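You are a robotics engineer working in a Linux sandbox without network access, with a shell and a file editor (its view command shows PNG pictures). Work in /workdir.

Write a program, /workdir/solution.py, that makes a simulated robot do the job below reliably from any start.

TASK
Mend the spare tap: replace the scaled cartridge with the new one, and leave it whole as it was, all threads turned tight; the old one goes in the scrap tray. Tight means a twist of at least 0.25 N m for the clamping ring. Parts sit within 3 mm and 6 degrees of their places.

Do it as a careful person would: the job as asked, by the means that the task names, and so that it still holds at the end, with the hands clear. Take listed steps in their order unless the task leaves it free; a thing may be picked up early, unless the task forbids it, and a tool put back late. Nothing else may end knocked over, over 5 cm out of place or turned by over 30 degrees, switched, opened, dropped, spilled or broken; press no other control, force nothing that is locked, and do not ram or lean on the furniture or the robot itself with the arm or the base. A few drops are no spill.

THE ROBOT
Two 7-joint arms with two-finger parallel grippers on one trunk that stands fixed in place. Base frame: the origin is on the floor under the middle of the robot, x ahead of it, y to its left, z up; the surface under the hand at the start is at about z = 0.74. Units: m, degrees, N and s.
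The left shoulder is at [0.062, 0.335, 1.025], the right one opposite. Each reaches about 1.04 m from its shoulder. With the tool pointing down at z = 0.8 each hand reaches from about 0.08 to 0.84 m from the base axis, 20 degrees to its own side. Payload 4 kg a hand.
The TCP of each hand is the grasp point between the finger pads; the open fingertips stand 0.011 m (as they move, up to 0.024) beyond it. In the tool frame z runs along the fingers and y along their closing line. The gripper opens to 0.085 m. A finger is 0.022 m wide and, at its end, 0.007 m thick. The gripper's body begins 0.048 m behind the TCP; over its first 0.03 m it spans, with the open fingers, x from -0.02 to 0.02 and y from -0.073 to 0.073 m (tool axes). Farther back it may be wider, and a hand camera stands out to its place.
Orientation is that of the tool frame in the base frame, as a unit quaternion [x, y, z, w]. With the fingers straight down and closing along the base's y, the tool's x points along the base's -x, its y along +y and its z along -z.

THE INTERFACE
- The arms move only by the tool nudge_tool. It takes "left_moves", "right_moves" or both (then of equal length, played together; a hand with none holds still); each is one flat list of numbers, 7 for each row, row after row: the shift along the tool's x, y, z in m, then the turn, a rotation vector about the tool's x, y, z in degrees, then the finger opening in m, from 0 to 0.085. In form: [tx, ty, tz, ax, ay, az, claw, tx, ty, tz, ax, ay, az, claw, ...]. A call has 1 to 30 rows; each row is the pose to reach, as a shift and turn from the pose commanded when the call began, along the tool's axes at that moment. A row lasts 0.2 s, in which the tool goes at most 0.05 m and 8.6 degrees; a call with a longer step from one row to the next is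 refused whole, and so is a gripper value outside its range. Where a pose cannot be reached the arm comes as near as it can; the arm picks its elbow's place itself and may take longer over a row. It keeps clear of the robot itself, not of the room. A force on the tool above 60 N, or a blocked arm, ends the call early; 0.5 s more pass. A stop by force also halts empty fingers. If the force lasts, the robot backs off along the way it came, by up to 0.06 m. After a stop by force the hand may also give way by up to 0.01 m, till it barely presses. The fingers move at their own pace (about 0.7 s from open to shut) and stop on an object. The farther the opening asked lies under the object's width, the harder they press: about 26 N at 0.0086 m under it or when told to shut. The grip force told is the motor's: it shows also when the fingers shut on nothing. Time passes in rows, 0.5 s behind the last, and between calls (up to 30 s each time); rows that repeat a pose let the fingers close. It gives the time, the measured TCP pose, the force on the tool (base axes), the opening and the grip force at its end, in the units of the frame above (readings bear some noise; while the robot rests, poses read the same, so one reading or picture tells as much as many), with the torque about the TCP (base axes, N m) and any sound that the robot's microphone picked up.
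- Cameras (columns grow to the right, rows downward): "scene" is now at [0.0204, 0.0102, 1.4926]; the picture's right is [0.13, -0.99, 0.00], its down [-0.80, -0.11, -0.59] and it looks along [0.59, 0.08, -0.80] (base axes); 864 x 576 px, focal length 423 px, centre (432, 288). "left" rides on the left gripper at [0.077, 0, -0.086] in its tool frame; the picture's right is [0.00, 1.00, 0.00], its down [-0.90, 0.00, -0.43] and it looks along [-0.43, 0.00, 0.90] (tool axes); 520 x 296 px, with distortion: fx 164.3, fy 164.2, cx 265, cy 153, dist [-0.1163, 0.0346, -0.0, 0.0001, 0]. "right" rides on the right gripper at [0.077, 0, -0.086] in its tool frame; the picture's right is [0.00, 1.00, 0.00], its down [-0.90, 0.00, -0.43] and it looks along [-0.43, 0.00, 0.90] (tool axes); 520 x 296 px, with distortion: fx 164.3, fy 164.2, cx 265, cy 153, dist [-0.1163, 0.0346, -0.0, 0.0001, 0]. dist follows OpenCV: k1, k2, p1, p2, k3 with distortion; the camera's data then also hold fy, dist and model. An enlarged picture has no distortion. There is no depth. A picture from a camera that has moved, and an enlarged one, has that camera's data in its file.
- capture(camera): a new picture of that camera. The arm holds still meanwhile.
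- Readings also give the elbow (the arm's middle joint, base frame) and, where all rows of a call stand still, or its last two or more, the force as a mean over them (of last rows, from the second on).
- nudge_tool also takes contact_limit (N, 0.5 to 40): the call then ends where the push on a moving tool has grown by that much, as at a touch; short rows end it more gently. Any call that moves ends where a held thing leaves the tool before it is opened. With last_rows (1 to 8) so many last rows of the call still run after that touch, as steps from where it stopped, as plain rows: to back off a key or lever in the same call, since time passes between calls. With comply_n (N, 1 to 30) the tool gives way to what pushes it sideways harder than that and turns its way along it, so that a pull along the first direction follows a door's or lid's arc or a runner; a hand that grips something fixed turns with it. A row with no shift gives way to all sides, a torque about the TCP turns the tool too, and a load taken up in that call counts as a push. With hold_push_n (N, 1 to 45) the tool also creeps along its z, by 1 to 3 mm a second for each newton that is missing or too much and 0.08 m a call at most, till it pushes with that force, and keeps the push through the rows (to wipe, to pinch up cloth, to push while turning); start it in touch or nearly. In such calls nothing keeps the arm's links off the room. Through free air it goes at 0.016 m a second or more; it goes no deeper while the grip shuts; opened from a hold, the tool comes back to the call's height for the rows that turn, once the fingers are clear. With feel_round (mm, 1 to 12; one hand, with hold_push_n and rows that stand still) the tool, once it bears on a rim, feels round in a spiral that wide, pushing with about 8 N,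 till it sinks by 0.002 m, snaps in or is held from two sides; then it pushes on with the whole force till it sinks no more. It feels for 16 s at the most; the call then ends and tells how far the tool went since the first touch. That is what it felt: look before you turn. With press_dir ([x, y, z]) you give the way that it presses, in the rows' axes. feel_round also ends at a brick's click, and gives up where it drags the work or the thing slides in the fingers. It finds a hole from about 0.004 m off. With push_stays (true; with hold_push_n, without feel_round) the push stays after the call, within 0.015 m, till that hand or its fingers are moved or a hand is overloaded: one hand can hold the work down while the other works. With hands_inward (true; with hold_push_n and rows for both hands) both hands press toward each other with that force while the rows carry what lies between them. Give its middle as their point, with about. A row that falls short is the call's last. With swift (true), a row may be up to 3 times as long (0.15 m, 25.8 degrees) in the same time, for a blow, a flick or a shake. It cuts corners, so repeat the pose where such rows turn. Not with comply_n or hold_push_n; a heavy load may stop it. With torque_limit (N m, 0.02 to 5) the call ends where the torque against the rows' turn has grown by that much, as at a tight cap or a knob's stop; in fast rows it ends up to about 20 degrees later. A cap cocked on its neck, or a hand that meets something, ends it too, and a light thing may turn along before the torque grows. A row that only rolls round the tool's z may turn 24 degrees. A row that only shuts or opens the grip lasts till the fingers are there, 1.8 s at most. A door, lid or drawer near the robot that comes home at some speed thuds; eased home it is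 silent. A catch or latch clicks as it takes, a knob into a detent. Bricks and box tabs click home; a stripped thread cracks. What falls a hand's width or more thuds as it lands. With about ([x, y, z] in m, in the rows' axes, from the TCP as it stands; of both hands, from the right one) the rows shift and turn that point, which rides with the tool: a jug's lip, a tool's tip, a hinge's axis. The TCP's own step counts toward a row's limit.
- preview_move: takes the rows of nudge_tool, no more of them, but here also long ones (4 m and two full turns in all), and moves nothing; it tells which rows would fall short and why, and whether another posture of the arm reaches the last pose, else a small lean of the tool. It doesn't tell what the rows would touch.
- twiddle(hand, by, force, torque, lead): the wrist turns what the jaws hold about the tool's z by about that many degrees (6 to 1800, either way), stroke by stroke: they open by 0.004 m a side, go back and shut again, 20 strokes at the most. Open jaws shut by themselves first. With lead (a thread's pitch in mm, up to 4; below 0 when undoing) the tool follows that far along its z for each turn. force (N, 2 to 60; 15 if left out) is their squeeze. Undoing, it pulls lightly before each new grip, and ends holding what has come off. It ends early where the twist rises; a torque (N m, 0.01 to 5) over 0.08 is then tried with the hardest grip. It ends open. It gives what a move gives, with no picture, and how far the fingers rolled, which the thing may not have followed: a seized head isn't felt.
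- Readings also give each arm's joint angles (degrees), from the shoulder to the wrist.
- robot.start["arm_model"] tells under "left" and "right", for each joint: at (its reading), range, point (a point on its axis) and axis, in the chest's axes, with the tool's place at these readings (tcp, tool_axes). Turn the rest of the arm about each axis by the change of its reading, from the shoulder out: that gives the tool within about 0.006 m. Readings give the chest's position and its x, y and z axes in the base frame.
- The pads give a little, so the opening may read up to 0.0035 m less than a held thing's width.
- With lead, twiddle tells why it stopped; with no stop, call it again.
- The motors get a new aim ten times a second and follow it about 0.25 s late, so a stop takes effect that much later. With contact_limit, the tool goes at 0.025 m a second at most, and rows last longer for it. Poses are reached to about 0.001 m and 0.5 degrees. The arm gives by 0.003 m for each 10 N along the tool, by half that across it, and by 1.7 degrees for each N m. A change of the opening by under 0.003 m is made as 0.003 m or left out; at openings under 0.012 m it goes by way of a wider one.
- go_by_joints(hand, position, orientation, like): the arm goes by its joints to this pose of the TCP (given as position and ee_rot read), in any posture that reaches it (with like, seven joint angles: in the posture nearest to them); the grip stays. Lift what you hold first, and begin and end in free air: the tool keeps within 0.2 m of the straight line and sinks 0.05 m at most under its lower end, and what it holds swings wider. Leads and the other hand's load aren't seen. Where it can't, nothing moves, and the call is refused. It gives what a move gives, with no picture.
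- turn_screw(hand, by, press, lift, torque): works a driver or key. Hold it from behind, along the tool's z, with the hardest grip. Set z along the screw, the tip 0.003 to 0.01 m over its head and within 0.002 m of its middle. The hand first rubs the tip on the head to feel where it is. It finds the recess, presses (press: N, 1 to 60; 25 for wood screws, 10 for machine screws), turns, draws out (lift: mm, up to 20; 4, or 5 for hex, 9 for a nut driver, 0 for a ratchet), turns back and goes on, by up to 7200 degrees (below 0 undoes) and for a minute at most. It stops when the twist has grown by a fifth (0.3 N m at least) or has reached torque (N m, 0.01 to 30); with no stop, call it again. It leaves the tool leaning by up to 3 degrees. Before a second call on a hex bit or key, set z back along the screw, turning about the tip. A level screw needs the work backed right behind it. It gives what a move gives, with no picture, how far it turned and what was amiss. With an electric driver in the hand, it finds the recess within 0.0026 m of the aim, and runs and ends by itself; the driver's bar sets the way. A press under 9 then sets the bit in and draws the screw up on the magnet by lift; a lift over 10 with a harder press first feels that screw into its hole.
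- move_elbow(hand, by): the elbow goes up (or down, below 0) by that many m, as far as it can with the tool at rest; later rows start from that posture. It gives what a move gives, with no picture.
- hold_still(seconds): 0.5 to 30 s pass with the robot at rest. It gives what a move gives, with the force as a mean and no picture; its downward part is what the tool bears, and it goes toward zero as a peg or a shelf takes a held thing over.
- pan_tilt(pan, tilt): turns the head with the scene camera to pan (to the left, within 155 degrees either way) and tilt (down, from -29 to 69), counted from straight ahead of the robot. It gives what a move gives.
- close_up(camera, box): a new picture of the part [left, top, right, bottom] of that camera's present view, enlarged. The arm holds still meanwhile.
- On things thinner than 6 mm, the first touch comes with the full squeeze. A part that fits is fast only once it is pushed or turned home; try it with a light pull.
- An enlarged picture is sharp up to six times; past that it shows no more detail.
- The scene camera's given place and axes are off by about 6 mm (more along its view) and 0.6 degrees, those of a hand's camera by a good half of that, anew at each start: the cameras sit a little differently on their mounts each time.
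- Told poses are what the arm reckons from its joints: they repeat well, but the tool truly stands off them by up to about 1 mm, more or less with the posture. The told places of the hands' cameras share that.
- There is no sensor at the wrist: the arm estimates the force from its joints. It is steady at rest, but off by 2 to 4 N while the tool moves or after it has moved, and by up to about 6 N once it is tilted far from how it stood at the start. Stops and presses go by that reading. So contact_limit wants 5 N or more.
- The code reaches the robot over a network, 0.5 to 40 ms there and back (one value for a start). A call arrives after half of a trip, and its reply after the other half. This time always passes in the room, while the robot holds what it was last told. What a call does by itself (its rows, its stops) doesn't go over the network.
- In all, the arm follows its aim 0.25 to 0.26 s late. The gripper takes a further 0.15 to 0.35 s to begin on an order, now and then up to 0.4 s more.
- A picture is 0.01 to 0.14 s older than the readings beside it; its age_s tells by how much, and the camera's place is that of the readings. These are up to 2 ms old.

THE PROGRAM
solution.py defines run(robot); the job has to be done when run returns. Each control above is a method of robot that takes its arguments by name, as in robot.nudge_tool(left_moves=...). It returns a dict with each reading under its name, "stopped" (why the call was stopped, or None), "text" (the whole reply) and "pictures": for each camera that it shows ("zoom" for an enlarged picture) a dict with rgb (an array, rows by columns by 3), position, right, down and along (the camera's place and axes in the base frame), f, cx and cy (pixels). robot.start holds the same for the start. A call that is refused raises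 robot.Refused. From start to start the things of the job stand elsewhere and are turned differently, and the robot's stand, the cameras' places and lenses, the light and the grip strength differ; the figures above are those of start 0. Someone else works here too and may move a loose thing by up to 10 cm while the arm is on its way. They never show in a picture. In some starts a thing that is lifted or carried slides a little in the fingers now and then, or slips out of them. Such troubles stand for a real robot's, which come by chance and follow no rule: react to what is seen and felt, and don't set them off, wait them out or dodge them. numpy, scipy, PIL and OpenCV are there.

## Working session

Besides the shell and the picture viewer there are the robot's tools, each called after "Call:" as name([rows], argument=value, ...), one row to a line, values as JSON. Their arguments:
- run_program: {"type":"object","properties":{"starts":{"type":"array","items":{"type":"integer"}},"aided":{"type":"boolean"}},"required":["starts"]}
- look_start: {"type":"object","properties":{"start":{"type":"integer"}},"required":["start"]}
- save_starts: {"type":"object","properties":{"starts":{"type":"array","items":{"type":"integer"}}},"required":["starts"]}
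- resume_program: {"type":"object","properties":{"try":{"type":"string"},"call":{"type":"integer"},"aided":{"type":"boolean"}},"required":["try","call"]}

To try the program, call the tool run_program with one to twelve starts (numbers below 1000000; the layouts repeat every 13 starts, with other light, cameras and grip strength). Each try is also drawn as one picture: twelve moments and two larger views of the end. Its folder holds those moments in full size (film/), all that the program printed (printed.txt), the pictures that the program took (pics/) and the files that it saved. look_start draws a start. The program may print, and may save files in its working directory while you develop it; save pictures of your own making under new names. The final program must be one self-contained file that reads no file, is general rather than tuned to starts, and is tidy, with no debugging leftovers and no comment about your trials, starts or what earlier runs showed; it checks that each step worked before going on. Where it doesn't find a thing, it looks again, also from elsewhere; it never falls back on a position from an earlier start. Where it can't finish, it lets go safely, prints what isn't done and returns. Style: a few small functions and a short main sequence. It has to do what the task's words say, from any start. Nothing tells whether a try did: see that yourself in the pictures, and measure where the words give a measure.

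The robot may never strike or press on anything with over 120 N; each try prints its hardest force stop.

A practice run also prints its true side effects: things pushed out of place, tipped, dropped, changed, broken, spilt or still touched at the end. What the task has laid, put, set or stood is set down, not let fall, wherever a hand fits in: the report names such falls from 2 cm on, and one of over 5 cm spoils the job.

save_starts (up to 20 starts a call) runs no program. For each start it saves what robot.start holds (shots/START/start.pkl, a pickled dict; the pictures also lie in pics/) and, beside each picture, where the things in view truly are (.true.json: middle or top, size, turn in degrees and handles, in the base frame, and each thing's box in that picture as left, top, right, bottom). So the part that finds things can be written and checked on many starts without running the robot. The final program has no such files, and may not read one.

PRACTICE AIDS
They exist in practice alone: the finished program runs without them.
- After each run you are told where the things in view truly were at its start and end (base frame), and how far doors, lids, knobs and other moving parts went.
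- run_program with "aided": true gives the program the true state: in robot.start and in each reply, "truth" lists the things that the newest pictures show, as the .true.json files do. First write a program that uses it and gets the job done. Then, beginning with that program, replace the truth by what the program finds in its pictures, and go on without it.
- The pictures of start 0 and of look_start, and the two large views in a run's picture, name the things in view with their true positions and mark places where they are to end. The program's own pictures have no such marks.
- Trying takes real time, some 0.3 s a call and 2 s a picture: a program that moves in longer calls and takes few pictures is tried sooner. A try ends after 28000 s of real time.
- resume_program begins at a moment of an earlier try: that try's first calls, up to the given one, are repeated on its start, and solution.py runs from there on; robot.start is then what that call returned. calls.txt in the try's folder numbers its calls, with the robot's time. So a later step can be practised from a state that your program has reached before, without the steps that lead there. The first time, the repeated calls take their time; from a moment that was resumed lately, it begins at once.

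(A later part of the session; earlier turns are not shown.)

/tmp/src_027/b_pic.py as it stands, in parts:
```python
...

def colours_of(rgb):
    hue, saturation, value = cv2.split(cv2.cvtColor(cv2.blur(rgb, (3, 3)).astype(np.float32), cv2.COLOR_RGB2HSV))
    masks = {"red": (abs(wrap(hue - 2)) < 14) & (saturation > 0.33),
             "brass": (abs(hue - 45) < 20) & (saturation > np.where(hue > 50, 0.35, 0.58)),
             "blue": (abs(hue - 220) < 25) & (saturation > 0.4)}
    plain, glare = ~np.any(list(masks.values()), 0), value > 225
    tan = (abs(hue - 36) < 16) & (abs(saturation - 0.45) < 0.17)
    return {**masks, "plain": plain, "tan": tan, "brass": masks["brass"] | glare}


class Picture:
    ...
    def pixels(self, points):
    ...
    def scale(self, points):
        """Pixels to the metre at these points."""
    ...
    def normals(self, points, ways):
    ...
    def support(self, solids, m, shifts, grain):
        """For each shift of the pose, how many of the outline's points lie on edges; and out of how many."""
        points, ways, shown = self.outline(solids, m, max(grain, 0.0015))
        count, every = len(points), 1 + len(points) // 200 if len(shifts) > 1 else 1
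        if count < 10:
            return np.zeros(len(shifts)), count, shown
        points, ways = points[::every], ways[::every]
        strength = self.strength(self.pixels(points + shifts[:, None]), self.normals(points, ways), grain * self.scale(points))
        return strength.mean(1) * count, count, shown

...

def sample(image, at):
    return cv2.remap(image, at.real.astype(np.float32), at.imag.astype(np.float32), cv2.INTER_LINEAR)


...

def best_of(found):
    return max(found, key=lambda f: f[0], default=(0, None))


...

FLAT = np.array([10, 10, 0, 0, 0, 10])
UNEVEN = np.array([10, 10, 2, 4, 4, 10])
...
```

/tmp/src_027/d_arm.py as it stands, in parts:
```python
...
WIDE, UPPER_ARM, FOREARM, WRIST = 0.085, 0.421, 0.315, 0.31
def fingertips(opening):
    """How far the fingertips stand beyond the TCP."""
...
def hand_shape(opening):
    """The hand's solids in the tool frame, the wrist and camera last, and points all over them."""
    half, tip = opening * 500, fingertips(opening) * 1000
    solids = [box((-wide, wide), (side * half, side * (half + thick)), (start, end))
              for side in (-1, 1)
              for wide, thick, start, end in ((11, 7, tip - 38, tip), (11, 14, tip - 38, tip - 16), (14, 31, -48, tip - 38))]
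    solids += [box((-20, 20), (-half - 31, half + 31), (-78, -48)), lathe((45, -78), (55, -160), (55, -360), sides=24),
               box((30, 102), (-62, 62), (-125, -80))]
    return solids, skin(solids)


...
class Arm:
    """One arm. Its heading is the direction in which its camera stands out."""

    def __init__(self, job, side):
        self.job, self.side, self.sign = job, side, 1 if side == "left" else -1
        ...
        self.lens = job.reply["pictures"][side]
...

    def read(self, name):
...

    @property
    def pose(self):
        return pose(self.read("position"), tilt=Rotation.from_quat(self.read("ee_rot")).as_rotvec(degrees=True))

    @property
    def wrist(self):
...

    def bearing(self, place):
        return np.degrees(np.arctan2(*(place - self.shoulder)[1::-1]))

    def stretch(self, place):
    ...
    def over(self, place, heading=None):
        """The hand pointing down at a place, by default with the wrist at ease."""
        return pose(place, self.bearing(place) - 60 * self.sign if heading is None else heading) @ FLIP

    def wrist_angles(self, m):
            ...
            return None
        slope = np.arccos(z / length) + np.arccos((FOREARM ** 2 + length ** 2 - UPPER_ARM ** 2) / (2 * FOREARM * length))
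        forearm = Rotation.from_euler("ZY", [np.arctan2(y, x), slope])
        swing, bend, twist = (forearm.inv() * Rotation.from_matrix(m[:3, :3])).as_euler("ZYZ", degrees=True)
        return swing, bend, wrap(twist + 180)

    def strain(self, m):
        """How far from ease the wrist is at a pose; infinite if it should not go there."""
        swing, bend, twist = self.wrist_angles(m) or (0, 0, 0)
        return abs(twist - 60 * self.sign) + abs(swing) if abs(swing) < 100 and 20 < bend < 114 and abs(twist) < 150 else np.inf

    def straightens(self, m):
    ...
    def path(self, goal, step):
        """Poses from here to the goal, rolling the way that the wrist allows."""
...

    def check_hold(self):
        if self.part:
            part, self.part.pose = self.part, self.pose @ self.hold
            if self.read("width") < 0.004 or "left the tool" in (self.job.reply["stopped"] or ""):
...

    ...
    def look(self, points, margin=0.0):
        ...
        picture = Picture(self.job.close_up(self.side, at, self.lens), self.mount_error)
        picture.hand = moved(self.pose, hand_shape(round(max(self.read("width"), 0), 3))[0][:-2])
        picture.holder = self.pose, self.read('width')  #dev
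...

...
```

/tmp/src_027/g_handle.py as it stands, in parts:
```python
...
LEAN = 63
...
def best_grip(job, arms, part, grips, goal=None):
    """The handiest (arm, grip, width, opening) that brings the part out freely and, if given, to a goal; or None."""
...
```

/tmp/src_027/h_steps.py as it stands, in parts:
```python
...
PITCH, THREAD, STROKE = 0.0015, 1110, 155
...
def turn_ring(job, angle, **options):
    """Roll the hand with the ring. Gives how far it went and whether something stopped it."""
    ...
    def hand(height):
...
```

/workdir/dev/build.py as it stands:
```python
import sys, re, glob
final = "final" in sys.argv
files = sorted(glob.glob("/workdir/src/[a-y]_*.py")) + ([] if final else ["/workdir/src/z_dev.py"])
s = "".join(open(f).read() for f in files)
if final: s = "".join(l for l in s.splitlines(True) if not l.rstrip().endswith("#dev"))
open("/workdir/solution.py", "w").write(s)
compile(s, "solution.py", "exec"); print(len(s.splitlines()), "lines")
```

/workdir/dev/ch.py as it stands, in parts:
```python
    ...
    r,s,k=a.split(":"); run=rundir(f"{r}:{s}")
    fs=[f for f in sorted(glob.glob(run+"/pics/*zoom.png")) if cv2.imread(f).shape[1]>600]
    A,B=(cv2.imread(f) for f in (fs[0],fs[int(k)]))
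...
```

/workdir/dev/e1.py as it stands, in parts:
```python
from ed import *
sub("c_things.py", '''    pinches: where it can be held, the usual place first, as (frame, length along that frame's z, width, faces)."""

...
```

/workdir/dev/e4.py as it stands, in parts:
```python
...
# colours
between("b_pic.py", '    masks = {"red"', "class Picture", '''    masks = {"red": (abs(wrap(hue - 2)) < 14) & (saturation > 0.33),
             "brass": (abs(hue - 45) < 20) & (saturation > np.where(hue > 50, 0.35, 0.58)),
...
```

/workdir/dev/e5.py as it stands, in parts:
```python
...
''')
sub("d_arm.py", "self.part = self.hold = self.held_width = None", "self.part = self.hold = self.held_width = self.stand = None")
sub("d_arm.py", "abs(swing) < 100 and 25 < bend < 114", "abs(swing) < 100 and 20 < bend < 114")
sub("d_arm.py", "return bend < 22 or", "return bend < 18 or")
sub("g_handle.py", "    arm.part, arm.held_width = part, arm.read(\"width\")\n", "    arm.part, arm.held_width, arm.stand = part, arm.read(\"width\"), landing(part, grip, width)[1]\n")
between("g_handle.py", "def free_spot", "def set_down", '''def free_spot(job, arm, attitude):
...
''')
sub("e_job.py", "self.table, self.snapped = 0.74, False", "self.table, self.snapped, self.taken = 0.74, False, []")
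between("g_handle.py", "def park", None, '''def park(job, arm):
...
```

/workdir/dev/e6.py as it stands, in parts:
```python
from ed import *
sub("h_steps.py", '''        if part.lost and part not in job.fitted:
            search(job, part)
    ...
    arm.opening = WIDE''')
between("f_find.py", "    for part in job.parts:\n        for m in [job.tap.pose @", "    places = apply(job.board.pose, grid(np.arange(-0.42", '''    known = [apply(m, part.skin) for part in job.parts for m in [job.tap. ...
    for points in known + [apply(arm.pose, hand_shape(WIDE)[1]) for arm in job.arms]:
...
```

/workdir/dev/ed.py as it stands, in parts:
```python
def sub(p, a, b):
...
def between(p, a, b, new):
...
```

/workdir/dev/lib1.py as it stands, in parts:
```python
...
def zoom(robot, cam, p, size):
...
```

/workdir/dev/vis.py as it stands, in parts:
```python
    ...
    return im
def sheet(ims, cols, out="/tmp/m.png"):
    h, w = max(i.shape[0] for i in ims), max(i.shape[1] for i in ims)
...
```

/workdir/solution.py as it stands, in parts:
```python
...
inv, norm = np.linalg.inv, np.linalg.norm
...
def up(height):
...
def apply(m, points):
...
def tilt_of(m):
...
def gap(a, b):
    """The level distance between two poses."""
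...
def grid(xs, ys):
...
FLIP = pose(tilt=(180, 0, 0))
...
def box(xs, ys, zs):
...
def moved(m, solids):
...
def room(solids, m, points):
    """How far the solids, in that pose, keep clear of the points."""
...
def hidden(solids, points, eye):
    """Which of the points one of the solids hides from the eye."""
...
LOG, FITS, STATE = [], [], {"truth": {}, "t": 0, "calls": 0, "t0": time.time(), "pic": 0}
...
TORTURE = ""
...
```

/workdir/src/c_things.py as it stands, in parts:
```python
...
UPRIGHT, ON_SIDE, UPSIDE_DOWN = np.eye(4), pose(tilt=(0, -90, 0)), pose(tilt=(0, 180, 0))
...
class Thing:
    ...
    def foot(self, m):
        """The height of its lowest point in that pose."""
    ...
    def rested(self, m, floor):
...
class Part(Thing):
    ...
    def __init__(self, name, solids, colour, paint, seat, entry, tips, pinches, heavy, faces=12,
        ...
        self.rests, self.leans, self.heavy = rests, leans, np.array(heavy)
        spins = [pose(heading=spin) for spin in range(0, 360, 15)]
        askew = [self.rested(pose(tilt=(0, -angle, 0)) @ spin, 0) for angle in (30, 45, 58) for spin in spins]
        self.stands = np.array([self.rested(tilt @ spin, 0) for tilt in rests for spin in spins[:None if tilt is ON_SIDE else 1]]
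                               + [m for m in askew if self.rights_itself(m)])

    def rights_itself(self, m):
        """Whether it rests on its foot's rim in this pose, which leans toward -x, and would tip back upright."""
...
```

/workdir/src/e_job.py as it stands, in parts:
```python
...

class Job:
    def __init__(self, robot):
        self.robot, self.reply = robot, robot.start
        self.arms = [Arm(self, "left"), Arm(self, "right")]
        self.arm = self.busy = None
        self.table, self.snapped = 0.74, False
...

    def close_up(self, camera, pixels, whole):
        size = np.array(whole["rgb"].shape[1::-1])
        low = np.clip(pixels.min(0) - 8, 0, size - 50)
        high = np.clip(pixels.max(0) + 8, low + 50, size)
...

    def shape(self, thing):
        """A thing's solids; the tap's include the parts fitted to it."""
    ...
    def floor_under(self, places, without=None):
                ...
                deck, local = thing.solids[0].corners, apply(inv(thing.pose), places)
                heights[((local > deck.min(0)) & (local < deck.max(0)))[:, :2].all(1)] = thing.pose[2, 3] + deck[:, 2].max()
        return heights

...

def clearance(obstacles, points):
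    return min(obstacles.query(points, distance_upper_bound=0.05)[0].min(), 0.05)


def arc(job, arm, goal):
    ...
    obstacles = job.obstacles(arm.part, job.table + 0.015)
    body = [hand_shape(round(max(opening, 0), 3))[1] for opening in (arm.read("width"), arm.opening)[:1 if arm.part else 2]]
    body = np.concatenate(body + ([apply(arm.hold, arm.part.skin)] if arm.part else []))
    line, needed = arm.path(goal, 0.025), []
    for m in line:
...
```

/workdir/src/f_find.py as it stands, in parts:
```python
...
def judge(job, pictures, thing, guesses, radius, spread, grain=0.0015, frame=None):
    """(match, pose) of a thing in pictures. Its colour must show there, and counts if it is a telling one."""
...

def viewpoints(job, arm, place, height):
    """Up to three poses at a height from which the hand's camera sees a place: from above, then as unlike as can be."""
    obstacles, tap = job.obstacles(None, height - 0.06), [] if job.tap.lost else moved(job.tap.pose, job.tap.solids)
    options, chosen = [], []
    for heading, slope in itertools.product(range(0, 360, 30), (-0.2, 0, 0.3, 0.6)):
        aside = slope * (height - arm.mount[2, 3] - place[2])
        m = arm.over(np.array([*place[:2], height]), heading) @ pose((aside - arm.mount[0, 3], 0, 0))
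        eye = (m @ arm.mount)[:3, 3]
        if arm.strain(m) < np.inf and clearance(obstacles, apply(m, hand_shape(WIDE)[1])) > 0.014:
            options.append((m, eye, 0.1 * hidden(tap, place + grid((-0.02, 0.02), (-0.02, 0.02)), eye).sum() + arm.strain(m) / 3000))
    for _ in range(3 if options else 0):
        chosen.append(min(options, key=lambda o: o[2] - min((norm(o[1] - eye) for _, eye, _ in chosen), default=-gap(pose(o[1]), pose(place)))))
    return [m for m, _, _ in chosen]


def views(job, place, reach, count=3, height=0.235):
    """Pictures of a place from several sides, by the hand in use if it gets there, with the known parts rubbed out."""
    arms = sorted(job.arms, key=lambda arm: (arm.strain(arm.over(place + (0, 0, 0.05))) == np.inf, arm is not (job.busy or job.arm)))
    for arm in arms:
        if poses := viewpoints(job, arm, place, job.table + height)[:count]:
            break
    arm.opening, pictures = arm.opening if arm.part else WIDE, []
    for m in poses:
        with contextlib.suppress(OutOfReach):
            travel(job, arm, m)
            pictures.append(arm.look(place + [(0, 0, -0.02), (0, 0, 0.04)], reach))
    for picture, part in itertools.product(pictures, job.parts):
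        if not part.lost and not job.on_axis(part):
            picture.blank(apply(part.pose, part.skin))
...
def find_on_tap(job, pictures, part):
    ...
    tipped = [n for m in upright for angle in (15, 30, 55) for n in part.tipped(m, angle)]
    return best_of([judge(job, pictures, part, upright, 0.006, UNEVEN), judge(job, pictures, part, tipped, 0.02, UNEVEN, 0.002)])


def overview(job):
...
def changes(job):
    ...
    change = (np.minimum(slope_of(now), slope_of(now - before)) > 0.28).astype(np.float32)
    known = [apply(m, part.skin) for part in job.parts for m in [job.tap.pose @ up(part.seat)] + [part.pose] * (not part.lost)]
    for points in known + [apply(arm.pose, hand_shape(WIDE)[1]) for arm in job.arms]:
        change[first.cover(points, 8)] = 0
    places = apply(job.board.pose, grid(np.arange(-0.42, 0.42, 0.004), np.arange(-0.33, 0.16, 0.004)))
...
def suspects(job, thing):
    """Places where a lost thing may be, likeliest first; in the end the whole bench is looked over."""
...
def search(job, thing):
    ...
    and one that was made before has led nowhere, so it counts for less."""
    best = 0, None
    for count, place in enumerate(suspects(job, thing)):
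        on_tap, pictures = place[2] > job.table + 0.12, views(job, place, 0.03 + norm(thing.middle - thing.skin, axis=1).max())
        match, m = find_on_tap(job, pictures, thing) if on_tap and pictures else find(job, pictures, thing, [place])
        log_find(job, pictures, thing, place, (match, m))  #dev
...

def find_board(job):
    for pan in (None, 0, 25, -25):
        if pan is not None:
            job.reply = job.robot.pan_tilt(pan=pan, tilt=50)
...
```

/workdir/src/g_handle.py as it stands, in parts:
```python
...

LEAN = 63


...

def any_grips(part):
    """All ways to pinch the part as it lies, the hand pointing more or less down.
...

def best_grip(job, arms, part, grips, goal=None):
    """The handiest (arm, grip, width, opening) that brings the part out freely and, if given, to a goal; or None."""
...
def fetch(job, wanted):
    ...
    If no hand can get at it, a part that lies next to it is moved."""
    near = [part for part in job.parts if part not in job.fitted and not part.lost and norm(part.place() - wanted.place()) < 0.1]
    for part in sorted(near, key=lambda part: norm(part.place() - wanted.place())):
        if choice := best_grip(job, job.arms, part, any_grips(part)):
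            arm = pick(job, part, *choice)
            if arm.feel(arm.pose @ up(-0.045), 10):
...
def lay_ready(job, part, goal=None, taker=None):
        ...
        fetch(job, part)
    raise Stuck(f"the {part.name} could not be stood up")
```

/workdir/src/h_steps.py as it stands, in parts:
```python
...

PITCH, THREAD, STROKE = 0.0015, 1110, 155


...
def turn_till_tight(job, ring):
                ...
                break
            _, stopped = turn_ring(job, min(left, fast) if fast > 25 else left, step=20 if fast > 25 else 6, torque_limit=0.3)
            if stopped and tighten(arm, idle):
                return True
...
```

```bash
cd /workdir/dev; rm -rf /tmp/src_029; cp -r ../src /tmp/src_029; python3 - <<'EOF'
from ed import *
# ---- pictures
sub("b_pic.py", '''        points, ways = points[::every], ways[::every]
        strength = self.strength(self.pixels(points + shifts[:, None]), self.normals(points, ways), grain * self.scale(points))
''', '''        points, normals = points[::every], self.normals(points[::every], ways[::every])
        strength = self.strength(self.pixels(points + shifts[:, None]), normals, grain * self.scale(points))
''')
sub("b_pic.py", '''def colours_of(rgb):
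''', '''def colours_of(rgb):
    """A mask for each colour that things are told by. Brass may glare white."""
''')
sub("b_pic.py", '''def sample(image, at):
''', '''def sample(image, at):
    """The image's values at a table of places."""
''')
sub("b_pic.py", '''def best_of(found):
''', '''def best_of(found):
    """The best of some pairs (match, pose)."""
''')
sub("b_pic.py", '''FLAT = np.array(''', '''# How far a pose may be off: its shifts in mm and its turns in degrees.
FLAT = np.array(''')
# ---- things
sub("c_things.py", '''        spins = [pose(heading=spin) for spin in range(0, 360, 15)]
        askew = [self.rested(pose(tilt=(0, -angle, 0)) @ spin, 0) for angle in (30, 45, 58) for spin in spins]
        self.stands = np.array([self.rested(tilt @ spin, 0) for tilt in rests for spin in spins[:None if tilt is ON_SIDE else 1]]
                               + [m for m in askew if self.rights_itself(m)])
''', '''        spins = [pose(heading=spin) for spin in range(0, 360, 15)]
        level = [self.rested(tilt @ spin, 0) for tilt in rests for spin in (spins if tilt is ON_SIDE else spins[:1])]
        askew = [self.rested(pose(tilt=(0, -angle, 0)) @ spin, 0) for angle in (30, 45, 58) for spin in spins]
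        self.stands = np.array(level + [m for m in askew if self.rights_itself(m)])
''')
# ---- arm
sub("d_arm.py", '''    solids = [box((-wide, wide), (side * half, side * (half + thick)), (start, end))
              for side in (-1, 1)
              for wide, thick, start, end in ((11, 7, tip - 38, tip), (11, 14, tip - 38, tip - 16), (14, 31, -48, tip - 38))]
''', '''    finger = (11, 7, tip - 38, tip), (11, 14, tip - 38, tip - 16), (14, 31, -48, tip - 38)
    solids = [box((-wide, wide), (side * half, side * (half + thick)), (start, end))
              for side in (-1, 1) for wide, thick, start, end in finger]
''')
sub("d_arm.py", '''        slope = np.arccos(z / length) + np.arccos((FOREARM ** 2 + length ** 2 - UPPER_ARM ** 2) / (2 * FOREARM * length))
        forearm = Rotation.from_euler("ZY", [np.arctan2(y, x), slope])
''', '''        dip = np.arccos((FOREARM ** 2 + length ** 2 - UPPER_ARM ** 2) / (2 * FOREARM * length))
        forearm = Rotation.from_euler("ZY", [np.arctan2(y, x), np.arccos(z / length) + dip])
''')
sub("d_arm.py", '''        return abs(twist - 60 * self.sign) + abs(swing) if abs(swing) < 100 and 20 < bend < 114 and abs(twist) < 150 else np.inf
''', '''        allowed = abs(swing) < 100 and 20 < bend < 114 and abs(twist) < 150
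        return abs(twist - 60 * self.sign) + abs(swing) if allowed else np.inf
''')
sub("d_arm.py", '''    def bearing(self, place):
        return np.degrees(np.arctan2(*(place - self.shoulder)[1::-1]))
''', '''    @property
    def span(self):
        """The fingers' opening as read, to the mm."""
        return round(max(self.read("width"), 0), 3)
''')
sub("d_arm.py", '''        return pose(place, self.bearing(place) - 60 * self.sign if heading is None else heading) @ FLIP
''', '''        x, y, _ = place - self.shoulder
        return pose(place, np.degrees(np.arctan2(y, x)) - 60 * self.sign if heading is None else heading) @ FLIP
''')
sub("d_arm.py", '''hand_shape(round(max(self.read("width"), 0), 3))[0][:-2]''', '''hand_shape(self.span)[0][:-2]''')
sub("d_arm.py", '''    def check_hold(self):
''', '''    def check_hold(self):
        """Keep track of the held part, and notice when it is gone."""
''')
sub("d_arm.py", '''    """One arm. Its heading is the direction in which its camera stands out."""
''', '''    """One arm. Its heading is the direction in which its camera stands out.
    part: what it holds; hold: that part's pose in the tool frame; stand: the attitude in which to set it down."""
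''')
# ---- job
sub("e_job.py", '''class Job:
''', '''class Job:
    """arm: the arm that works on the tap; busy: the arm that is over the bench; fitted: the parts on the tap, with
    their poses in its frame; taken, missed: spots at which setting down, and hand poses at which picking up, failed."""

''')
sub("e_job.py", '''                heights[((local > deck.min(0)) & (local < deck.max(0)))[:, :2].all(1)] = thing.pose[2, 3] + deck[:, 2].max()
''', '''                over = ((local > deck.min(0)) & (local < deck.max(0)))[:, :2].all(1)
                heights[over] = thing.pose[2, 3] + deck[:, 2].max()
''')
sub("e_job.py", '''    body = [hand_shape(round(max(opening, 0), 3))[1] for opening in (arm.read("width"), arm.opening)[:1 if arm.part else 2]]
    body = np.concatenate(body + ([apply(arm.hold, arm.part.skin)] if arm.part else []))
''', '''    load = apply(arm.hold, arm.part.skin) if arm.part else hand_shape(arm.opening)[1]
    body = np.concatenate([hand_shape(arm.span)[1], load])
''')
sub("e_job.py", '''def clearance(obstacles, points):
''', '''def clearance(obstacles, points):
    """How far the points keep from the obstacles, up to 5 cm."""
''')
sub("e_job.py", '''    def close_up(self, camera, pixels, whole):
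''', '''    def close_up(self, camera, pixels, whole):
        """An enlarged picture of the box round these pixels of a camera's whole picture."""
''')
# ---- finding
between("f_find.py", "def viewpoints(", "    arm.opening, pictures =", '''def viewpoints(job, arm, place, height):
    """Up to three poses at a height from which the hand's camera sees a place: from above, then as unlike as can be."""
    def worth(option):
        _, eye, flaw = option
        return min((norm(eye - other) for _, other, _ in chosen), default=-gap(pose(eye), pose(place))) - flaw

    obstacles, tap = job.obstacles(None, height - 0.06), [] if job.tap.lost else moved(job.tap.pose, job.tap.solids)
    corners, options, chosen = place + grid((-0.02, 0.02), (-0.02, 0.02)), [], []
    for heading, slope in itertools.product(range(0, 360, 30), (-0.2, 0, 0.3, 0.6)):
        aside = slope * (height - arm.mount[2, 3] - place[2])
        m = arm.over(np.array([*place[:2], height]), heading) @ pose((aside - arm.mount[0, 3], 0, 0))
        eye = (m @ arm.mount)[:3, 3]
        if arm.strain(m) < np.inf and clearance(obstacles, apply(m, hand_shape(WIDE)[1])) > 0.014:
            options.append((m, eye, 0.1 * hidden(tap, corners, eye).sum() + arm.strain(m) / 3000))
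    for _ in range(3 if options else 0):
        chosen.append(max(options, key=worth))
    return [m for m, _, _ in chosen]


def views(job, place, reach, count=3, height=0.235):
    """Pictures of a place from several sides, by the hand in use if it gets there, with the known parts rubbed out."""
    def unhandy(arm):
        return arm.strain(arm.over(place + (0, 0, 0.05))) == np.inf, arm is not (job.busy or job.arm)

    for arm in sorted(job.arms, key=unhandy):
        if poses := viewpoints(job, arm, place, job.table + height)[:count]:
            break
''')
sub("f_find.py", '''    return best_of([judge(job, pictures, part, upright, 0.006, UNEVEN), judge(job, pictures, part, tipped, 0.02, UNEVEN, 0.002)])
''', '''    return best_of([judge(job, pictures, part, upright, 0.006, UNEVEN),
                    judge(job, pictures, part, tipped, 0.02, UNEVEN, 0.002)])
''')
sub("f_find.py", '''    known = [apply(m, part.skin) for part in job.parts for m in [job.tap.pose @ up(part.seat)] + [part.pose] * (not part.lost)]
    for points in known + [apply(arm.pose, hand_shape(WIDE)[1]) for arm in job.arms]:
''', '''    seats = [apply(job.tap.pose @ up(part.seat), part.skin) for part in job.parts]
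    known = [apply(part.pose, part.skin) for part in job.parts if not part.lost]
    for points in seats + known + [apply(arm.pose, hand_shape(WIDE)[1]) for arm in job.arms]:
''')
sub("f_find.py", '''    best = 0, None
    for count, place in enumerate(suspects(job, thing)):
        on_tap, pictures = place[2] > job.table + 0.12, views(job, place, 0.03 + norm(thing.middle - thing.skin, axis=1).max())
''', '''    best, reach = (0, None), 0.03 + norm(thing.middle - thing.skin, axis=1).max()
    for count, place in enumerate(suspects(job, thing)):
        on_tap, pictures = place[2] > job.table + 0.12, views(job, place, reach)
''')
sub("f_find.py", '''def find_board(job):
''', '''def find_board(job):
    """Turn the head till it sees the red board whole; gives that picture."""
''')
# ---- handling
between("g_handle.py", "def any_grips(part):", "def best_grip", '''def fingers_fit(part, grip, width):
    """Whether the hand, shut or ajar, keeps clear of the floor and of the rest of the part."""
    (shut, surface), (ajar, _) = hand_shape(width + 0.002), hand_shape(width + 0.009)
    return apply(part.pose @ grip, surface)[:, 2].min() > part.foot(part.pose) + 0.001 \\
        and room(shut, grip, part.skin) > -0.0005 and room(ajar, grip, part.skin) > 0.0025


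def any_grips(part):
    """All ways to pinch the part as it lies, the hand pointing more or less down.
    Those are cheapest that hold well, lean little and let it be set down upright."""
    for frame, length, width, faces in part.pinches:
        line = np.linspace((0, 0, 0), (0, 0, length), 20)
        for turn, slope in itertools.product(np.arange(0, 360, 360 / faces), range(0, 360, 15)):
            way = pose(heading=turn) @ pose(tilt=(0, slope, 0))
            lean = 180 - tilt_of(part.pose @ frame @ way)
            if lean > LEAN or abs((part.pose @ frame @ way)[2, 1]) > 0.5:
                continue
            for along, bite in itertools.product(np.arange(-0.009, length + 0.01, 0.004), (0.004, 0.009)):
                tips = up(along) @ way @ up(bite)
                x, _, z = apply(inv(tips), line).T
                held = length * np.mean((abs(x) < 0.009) & (-0.03 < z) & (z < -0.003))
                grip, leverage = frame @ tips @ up(-fingertips(width)), norm((frame @ tips)[:3, 3] - part.heavy)
                if held > 0.004 and fingers_fit(part, grip, width):
                    weakness = 20000 * max(0, 0.012 - held) + 12000 * (0.009 - bite) + 2000 * leverage
                    yield grip, width, weakness + 4 * lean + landing(part, grip, width)[0]


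def landing(part, grip, width):
    """(price, pose) of the most nearly upright way in which a part can be set down from this grip."""
    hands, corners = part.stands @ grip, np.concatenate([s.corners for s in hand_shape(round(width, 3))[0]])
    tilts, leans = np.degrees(np.arccos(np.clip([part.stands[:, 2, 2], -hands[:, 2, 2]], -1, 1)))
    lowest = (corners @ hands[:, 2, :3].T + hands[:, 2, 3]).min(0)
    free = (leans < LEAN) & (abs(hands[:, 2, 1]) < 0.5) & (lowest > 0.0005)
    prices = np.where(free, 5 * tilts + 600 * (tilts // 75) + 2 * leans, np.inf)
    return prices.min(), part.stands[prices.argmin()]


def way_out(hand):
    """Shifts that take a hand back along its fingers and then up."""
    stages = (0, 0), (0.015, 0), (0.03, 0), (0.045, 0), (0.045, 0.03), (0.045, 0.06)
    return [pose((0, 0, rise) - back * hand[:3, 2]) for back, rise in stages]


def crowding(obstacles, hand, width, opening):
    """A price for how near the hand, open or shut, comes to things on its way to a pose; infinite if it touches."""
    solids, least = hand_shape(round(width, 3))[0][:6] + hand_shape(round(opening, 3))[0], 0.02
    for shift in way_out(hand):
        least = min(least, room(solids, shift @ hand, obstacles))
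        if least < 0.002:
            return np.inf
    return 8000 * (0.02 - least)


''')
sub("g_handle.py", '''    near = [part for part in job.parts if part not in job.fitted and not part.lost and norm(part.place() - wanted.place()) < 0.1]
    for part in sorted(near, key=lambda part: norm(part.place() - wanted.place())):
        if choice := best_grip(job, job.arms, part, any_grips(part)):
''', '''    loose = [part for part in job.parts if part not in job.fitted and not part.lost]
    away = {part: norm(part.place() - wanted.place()) for part in loose}
    for part in sorted(loose, key=away.get):
        if away[part] < 0.1 and (choice := best_grip(job, job.arms, part, any_grips(part))):
''')
sub("g_handle.py", "LEAN = 63\n", "LEAN = 63  # how far the hand may lean from pointing down\n")
sub("g_handle.py", '''could not be stood up")


''', '''could not be stood up")
''') if open("/workdir/src/g_handle.py").read().endswith("\n\n\n\n") else None
sub("h_steps.py", '''            _, stopped = turn_ring(job, min(left, fast) if fast > 25 else left, step=20 if fast > 25 else 6, torque_limit=0.3)
''', '''            angle, step = (min(left, fast), 20) if fast > 25 else (left, 6)
            _, stopped = turn_ring(job, angle, step=step, torque_limit=0.3)
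''')
sub("h_steps.py", "PITCH, THREAD, STROKE = 0.0015, 1110, 155\n", '''PITCH, THREAD = 0.0015, 1110  # the ring's thread: its rise for a turn, and its length in degrees
STROKE = 155  # how far the wrist rolls either way
''')
EOF
python3 build.py final; awk 'length>120 {print FNR": "length": "$0}' ../solution.py; grep -n "#" ../solution.py; python3 build.py; tail -c 200 ../src/g_handle.py | cat -A | tail -5; grep -n "\.bearing" ../src/* *.py
```

```text
1524 lines
33:# ------------------------------------------------------------------ poses
91:# ------------------------------------------------------------------ shapes, with sizes in mm
183:# ------------------------------------------------------------------ pictures
341:# How far a pose may be off: its shifts in mm and its turns in degrees.
348:# ------------------------------------------------------------------ the things of the job
471:# ------------------------------------------------------------------ an arm
664:# ------------------------------------------------------------------ what is known of the bench
782:# ------------------------------------------------------------------ finding things
1050:# ------------------------------------------------------------------ picking up and setting down
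1052:LEAN = 63  # how far the hand may lean from pointing down
1239:# ------------------------------------------------------------------ the steps
1241:PITCH, THREAD = 0.0015, 1110  # the ring's thread: its rise for a turn, and its length in degrees
1242:STROKE = 155  # how far the wrist rolls either way
1472:# ------------------------------------------------------------------ the job
1680 lines
                return choice$
        fetch(job, part)$
    raise Stuck(f"the {part.name} could not be stood up")$
$
$
```

```bash
cd /workdir/dev; python3 build.py final; cp ../solution.py /tmp/final_029.py; grep -c "log\|STATE\|TORTURE\|inject" ../solution.py; grep -n "log" ../solution.py
```

```text
1524 lines
3
911:    before, now = (np.log(cv2.GaussianBlur(p.rgb.astype(np.float32), (0, 0), 1.5) + 20) for p in (first, overview(job)))
973:    mask = cv2.morphologyEx(mask.astype(np.uint8), cv2.MORPH_OPEN, np.ones((3, 3)))
974:    mask = cv2.morphologyEx(mask, cv2.MORPH_CLOSE, np.ones((25, 25)))
```

Call:
run_program(starts=[100,101,102,103,104,105,106,107,108,109,110,111])

```text
start 100: the program ran to its end; ended at 420 s after 240 calls; force stops 0; side effects: none; picture: runs/029_start100/film.png
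truly, at the start (base frame, m): new cartridge middle [0.541, -0.154, 0.783], turned -12.0 degrees; domed shroud middle [0.643, 0.06, 0.878], turned 0.0 degrees; mixer lever middle [0.643, 0.027, 0.905], turned 0.0 degrees; tap scrap top [0.608, 0.23, 0.752], turned -90.0 degrees
truly, at the end (base frame, m): new cartridge middle [0.644, 0.058, 0.875], turned -1.0 degrees; domed shroud middle [0.644, 0.06, 0.878], turned 0.0 degrees; mixer lever middle [0.644, 0.027, 0.905], turned 0.0 degrees; scaled cartridge middle [0.608, 0.229, 0.787], turned 0.0 degrees; tap scrap top [0.608, 0.23, 0.752], turned -90.0 degrees; scrap tray middle [0.608, 0.23, 0.76], turned -90.0 degrees
The tap is mended.

start 101: the program ran to its end; ended at 406 s after 243 calls; force stops 0; side effects: none; picture: runs/029_start101/film.png
truly, at the start (base frame, m): new cartridge middle [0.491, 0.001, 0.783], turned -35.0 degrees; domed shroud middle [0.593, 0.11, 0.878], turned 0.0 degrees; mixer lever middle [0.593, 0.077, 0.905], turned 0.0 degrees; tap scrap top [0.558, 0.28, 0.752], turned -90.0 degrees; scrap tray middle [0.558, 0.28, 0.76], turned -90.0 degrees; spare tap middle [0.593, 0.076, 0.812], turned 0.0 degrees; red work board middle [0.613, 0.085, 0.744], turned -90.0 degrees
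truly, at the end (base frame, m): new cartridge middle [0.592, 0.108, 0.875], turned 1.0 degrees; domed shroud middle [0.592, 0.11, 0.878], turned 0.0 degrees; mixer lever middle [0.593, 0.077, 0.905], turned 0.0 degrees; scaled cartridge middle [0.557, 0.278, 0.787], turned 0.0 degrees; tap scrap top [0.558, 0.28, 0.752], turned -90.0 degrees; scrap tray middle [0.558, 0.28, 0.76], turned -90.0 degrees
The tap is mended.

start 102: the program ran to its end; ended at 410 s after 233 calls; force stops 0; side effects: none; picture: runs/029_start102/film.png
truly, at the start (base frame, m): new cartridge middle [0.537, 0.003, 0.783], turned 163.0 degrees; domed shroud middle [0.643, 0.01, 0.878], turned 0.0 degrees; mixer lever middle [0.643, -0.023, 0.905], turned 0.0 degrees; tap scrap top [0.608, 0.18, 0.752], turned -90.0 degrees; spare tap middle [0.643, -0.023, 0.812], turned 0.0 degrees; red work board middle [0.663, -0.015, 0.744], turned -90.0 degrees; scrap tray middle [0.608, 0.18, 0.76], turned -90.0 degrees
truly, at the end (base frame, m): new cartridge middle [0.644, 0.01, 0.875], turned 0.0 degrees; domed shroud middle [0.643, 0.011, 0.878], turned 2.0 degrees; mixer lever middle [0.644, -0.022, 0.905], turned 1.0 degrees; scaled cartridge middle [0.608, 0.179, 0.787], turned 0.0 degrees; tap scrap top [0.608, 0.18, 0.752], turned -90.0 degrees; scrap tray middle [0.608, 0.18, 0.76], turned -90.0 degrees
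The tap is mended.

start 103: the program ran to its end; ended at 466 s after 269 calls; force stops 0; side effects: none; picture: runs/029_start103/film.png
truly, at the start (base frame, m): new cartridge middle [0.512, -0.236, 0.757], turned -85.0 degrees; domed shroud middle [0.693, -0.09, 0.878], turned 0.0 degrees; mixer lever middle [0.693, -0.123, 0.905], turned 0.0 degrees; tap scrap top [0.658, 0.08, 0.752], turned -90.0 degrees; scrap tray middle [0.658, 0.08, 0.76], turned -90.0 degrees; spare tap middle [0.693, -0.123, 0.812], turned 0.0 degrees
truly, at the end (base frame, m): new cartridge middle [0.693, -0.091, 0.875], turned 0.0 degrees; domed shroud middle [0.693, -0.09, 0.878], turned 0.0 degrees; mixer lever middle [0.693, -0.123, 0.905], turned 1.0 degrees; scaled cartridge middle [0.646, 0.072, 0.787], turned 0.0 degrees; tap scrap top [0.658, 0.08, 0.752], turned -90.0 degrees
The tap is mended.

start 104: the program ran to its end; ended at 455 s after 262 calls; force stops 0; side effects: none; picture: runs/029_start104/film.png
truly, at the start (base frame, m): new cartridge middle [0.471, -0.117, 0.757], turned 95.0 degrees; domed shroud middle [0.643, 0.06, 0.878], turned 0.0 degrees; mixer lever middle [0.643, 0.027, 0.905], turned 0.0 degrees; tap scrap top [0.608, 0.23, 0.752], turned -90.0 degrees; scrap tray middle [0.608, 0.23, 0.76], turned -90.0 degrees; spare tap middle [0.643, 0.027, 0.812], turned 0.0 degrees
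truly, at the end (base frame, m): new cartridge middle [0.643, 0.059, 0.875], turned 0.0 degrees; domed shroud middle [0.643, 0.06, 0.878], turned 0.0 degrees; mixer lever middle [0.643, 0.027, 0.905], turned 1.0 degrees; scaled cartridge middle [0.607, 0.229, 0.787], turned 0.0 degrees; tap scrap top [0.608, 0.23, 0.752], turned -90.0 degrees; scrap tray middle [0.608, 0.23, 0.76], turned -90.0 degrees
The tap is mended.

start 105: the program ran to its end; ended at 493 s after 280 calls; force stops 0; side effects: none; picture: runs/029_start105/film.png
truly, at the start (base frame, m): new cartridge middle [0.416, 0.019, 0.756], turned -92.0 degrees; domed shroud middle [0.593, 0.06, 0.878], turned 0.0 degrees; mixer lever middle [0.593, 0.027, 0.905], turned 0.0 degrees; tap scrap top [0.558, 0.23, 0.752], turned -90.0 degrees; scrap tray middle [0.558, 0.23, 0.76], turned -90.0 degrees
truly, at the end (base frame, m): new cartridge middle [0.594, 0.058, 0.875], turned 0.0 degrees; domed shroud middle [0.594, 0.059, 0.878], turned 1.0 degrees; mixer lever middle [0.594, 0.026, 0.905], turned 0.0 degrees; scaled cartridge middle [0.559, 0.227, 0.787], turned 1.0 degrees; tap scrap top [0.559, 0.23, 0.752], turned -90.0 degrees; scrap tray middle [0.559, 0.23, 0.76], turned -90.0 degrees
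The tap is mended.

start 106: the program ran to its end; ended at 400 s after 239 calls; force stops 0; side effects: none; picture: runs/029_start106/film.png
truly, at the start (base frame, m): new cartridge middle [0.562, -0.29, 0.783], turned 83.0 degrees; domed shroud middle [0.643, -0.04, 0.878], turned 0.0 degrees; mixer lever middle [0.643, -0.073, 0.905], turned 0.0 degrees; tap scrap top [0.608, 0.13, 0.752], turned -90.0 degrees; scrap tray middle [0.608, 0.13, 0.76], turned -90.0 degrees; spare tap middle [0.643, -0.073, 0.812], turned 0.0 degrees
truly, at the end (base frame, m): new cartridge middle [0.644, -0.041, 0.875], turned 0.0 degrees; domed shroud middle [0.643, -0.04, 0.878], turned 0.0 degrees; mixer lever middle [0.644, -0.073, 0.905], turned 1.0 degrees; scaled cartridge middle [0.602, 0.128, 0.787], turned 0.0 degrees; tap scrap top [0.608, 0.13, 0.752], turned -90.0 degrees
The tap is mended.

start 107: the program ran to its end; ended at 401 s after 232 calls; force stops 0; side effects: none; picture: runs/029_start107/film.png
truly, at the start (base frame, m): new cartridge middle [0.542, -0.283, 0.783], turned 144.0 degrees; domed shroud middle [0.643, -0.04, 0.878], turned 0.0 degrees; mixer lever middle [0.643, -0.073, 0.905], turned 0.0 degrees; tap scrap top [0.608, 0.13, 0.752], turned -90.0 degrees; spare tap middle [0.643, -0.074, 0.812], turned 0.0 degrees; scrap tray middle [0.608, 0.13, 0.76], turned -90.0 degrees
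truly, at the end (base frame, m): new cartridge middle [0.643, -0.042, 0.875], turned 2.0 degrees; domed shroud middle [0.643, -0.04, 0.878], turned 0.0 degrees; mixer lever middle [0.643, -0.073, 0.905], turned 0.0 degrees; scaled cartridge middle [0.602, 0.129, 0.787], turned 0.0 degrees; tap scrap top [0.608, 0.13, 0.752], turned -90.0 degrees
The tap is mended.

start 108: the program ran to its end; ended at 574 s after 338 calls; force stops 0; side effects: none; picture: runs/029_start108/film.png
truly, at the start (base frame, m): new cartridge middle [0.402, -0.011, 0.759], turned 101.0 degrees; domed shroud middle [0.593, 0.06, 0.878], turned 0.0 degrees; mixer lever middle [0.593, 0.027, 0.905], turned 0.0 degrees; tap scrap top [0.558, 0.23, 0.752], turned -90.0 degrees; spare tap middle [0.593, 0.026, 0.812], turned 0.0 degrees
truly, at the end (base frame, m): new cartridge middle [0.592, 0.059, 0.875], turned 0.0 degrees; domed shroud middle [0.593, 0.06, 0.878], turned 1.0 degrees; mixer lever middle [0.593, 0.027, 0.905], turned 0.0 degrees; scaled cartridge middle [0.557, 0.23, 0.787], turned 0.0 degrees; tap scrap top [0.558, 0.23, 0.752], turned -90.0 degrees; scrap tray middle [0.558, 0.23, 0.76], turned -90.0 degrees
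Trying again: the shroud is not where it was.
The tap is mended.

start 109: the program ran to its end; ended at 467 s after 273 calls; force stops 0; side effects: none; picture: runs/029_start109/film.png
truly, at the start (base frame, m): new cartridge middle [0.556, -0.203, 0.783], turned -40.0 degrees; domed shroud middle [0.643, 0.06, 0.878], turned 0.0 degrees; mixer lever middle [0.643, 0.027, 0.905], turned 0.0 degrees; tap scrap top [0.608, 0.23, 0.752], turned -90.0 degrees
truly, at the end (base frame, m): new cartridge middle [0.643, 0.058, 0.875], turned -1.0 degrees; domed shroud middle [0.643, 0.06, 0.878], turned 1.0 degrees; mixer lever middle [0.643, 0.027, 0.905], turned 1.0 degrees; scaled cartridge middle [0.608, 0.229, 0.787], turned 1.0 degrees; tap scrap top [0.608, 0.23, 0.752], turned -90.0 degrees; scrap tray middle [0.608, 0.23, 0.76], turned -90.0 degrees
The tap is mended.

start 110: the program ran to its end; ended at 404 s after 237 calls; force stops 0; side effects: none; picture: runs/029_start110/film.png
truly, at the start (base frame, m): new cartridge middle [0.503, -0.302, 0.783], turned -9.0 degrees; domed shroud middle [0.593, -0.09, 0.878], turned 0.0 degrees; mixer lever middle [0.593, -0.123, 0.905], turned 0.0 degrees; tap scrap top [0.558, 0.08, 0.752], turned -90.0 degrees; scrap tray middle [0.558, 0.08, 0.76], turned -90.0 degrees; spare tap middle [0.593, -0.123, 0.812], turned 0.0 degrees; red work board middle [0.613, -0.115, 0.744], turned -90.0 degrees
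truly, at the end (base frame, m): new cartridge middle [0.593, -0.091, 0.875], turned 1.0 degrees; domed shroud middle [0.593, -0.09, 0.878], turned 0.0 degrees; mixer lever middle [0.594, -0.123, 0.905], turned 1.0 degrees; scaled cartridge middle [0.558, 0.078, 0.787], turned 0.0 degrees; tap scrap top [0.558, 0.08, 0.752], turned -90.0 degrees; spare tap middle [0.593, -0.123, 0.812], turned 0.0 degrees
The tap is mended.

start 111: the program ran to its end; ended at 414 s after 234 calls; force stops 0; side effects: none; picture: runs/029_start111/film.png
truly, at the start (base frame, m): new cartridge middle [0.543, -0.159, 0.783], turned 144.0 degrees; domed shroud middle [0.643, 0.01, 0.878], turned 0.0 degrees; mixer lever middle [0.643, -0.023, 0.905], turned 0.0 degrees; tap scrap top [0.608, 0.18, 0.752], turned -90.0 degrees; spare tap middle [0.643, -0.024, 0.812], turned 0.0 degrees; red work board middle [0.663, -0.015, 0.744], turned -90.0 degrees
truly, at the end (base frame, m): new cartridge middle [0.644, 0.008, 0.875], turned 0.0 degrees; domed shroud middle [0.643, 0.009, 0.878], turned 1.0 degrees; mixer lever middle [0.644, -0.024, 0.905], turned 0.0 degrees; scaled cartridge middle [0.61, 0.178, 0.787], turned 0.0 degrees; tap scrap top [0.608, 0.18, 0.752], turned -90.0 degrees; scrap tray middle [0.608, 0.18, 0.76], turned -90.0 degrees
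The tap is mended.
```

```bash
cd /workdir; ls runs/029_start100 runs/029_start100/film | head -30; python3 - <<'EOF'
import cv2,glob,numpy as np,os
ims=[]
for r in sorted(glob.glob('/workdir/runs/029_start*')):
    p=sorted(glob.glob(r+'/pics/*zoom.png'),key=lambda f:int(os.path.basename(f).split('_')[0]))[-1]
    im=cv2.imread(p); im=cv2.resize(im,(440,int(440*im.shape[0]/im.shape[1])))[:250]; im=cv2.copyMakeBorder(im,0,250-im.shape[0],0,0,0)
    f=cv2.imread(r+'/film.png')[600:1000,20:620]; f=cv2.resize(f,(375,250))
    cv2.putText(im,r[-3:],(4,20),0,0.7,(0,255,255),2); ims.append(np.hstack([im,f]))
cv2.imwrite('/tmp/m.png',np.vstack([np.hstack(ims[i:i+2]) for i in range(0,12,2)]))
EOF
```

```text
runs/029_start100:
calls.txt
film
film.png
pics
printed.txt
solution.py

runs/029_start100/film:
00_0s.png
01_21s.png
02_44s.png
03_80s.png
04_99s.png
05_127s.png
06_156s.png
07_201s.png
08_237s.png
09_300s.png
10_357s.png
11_420s.png
```

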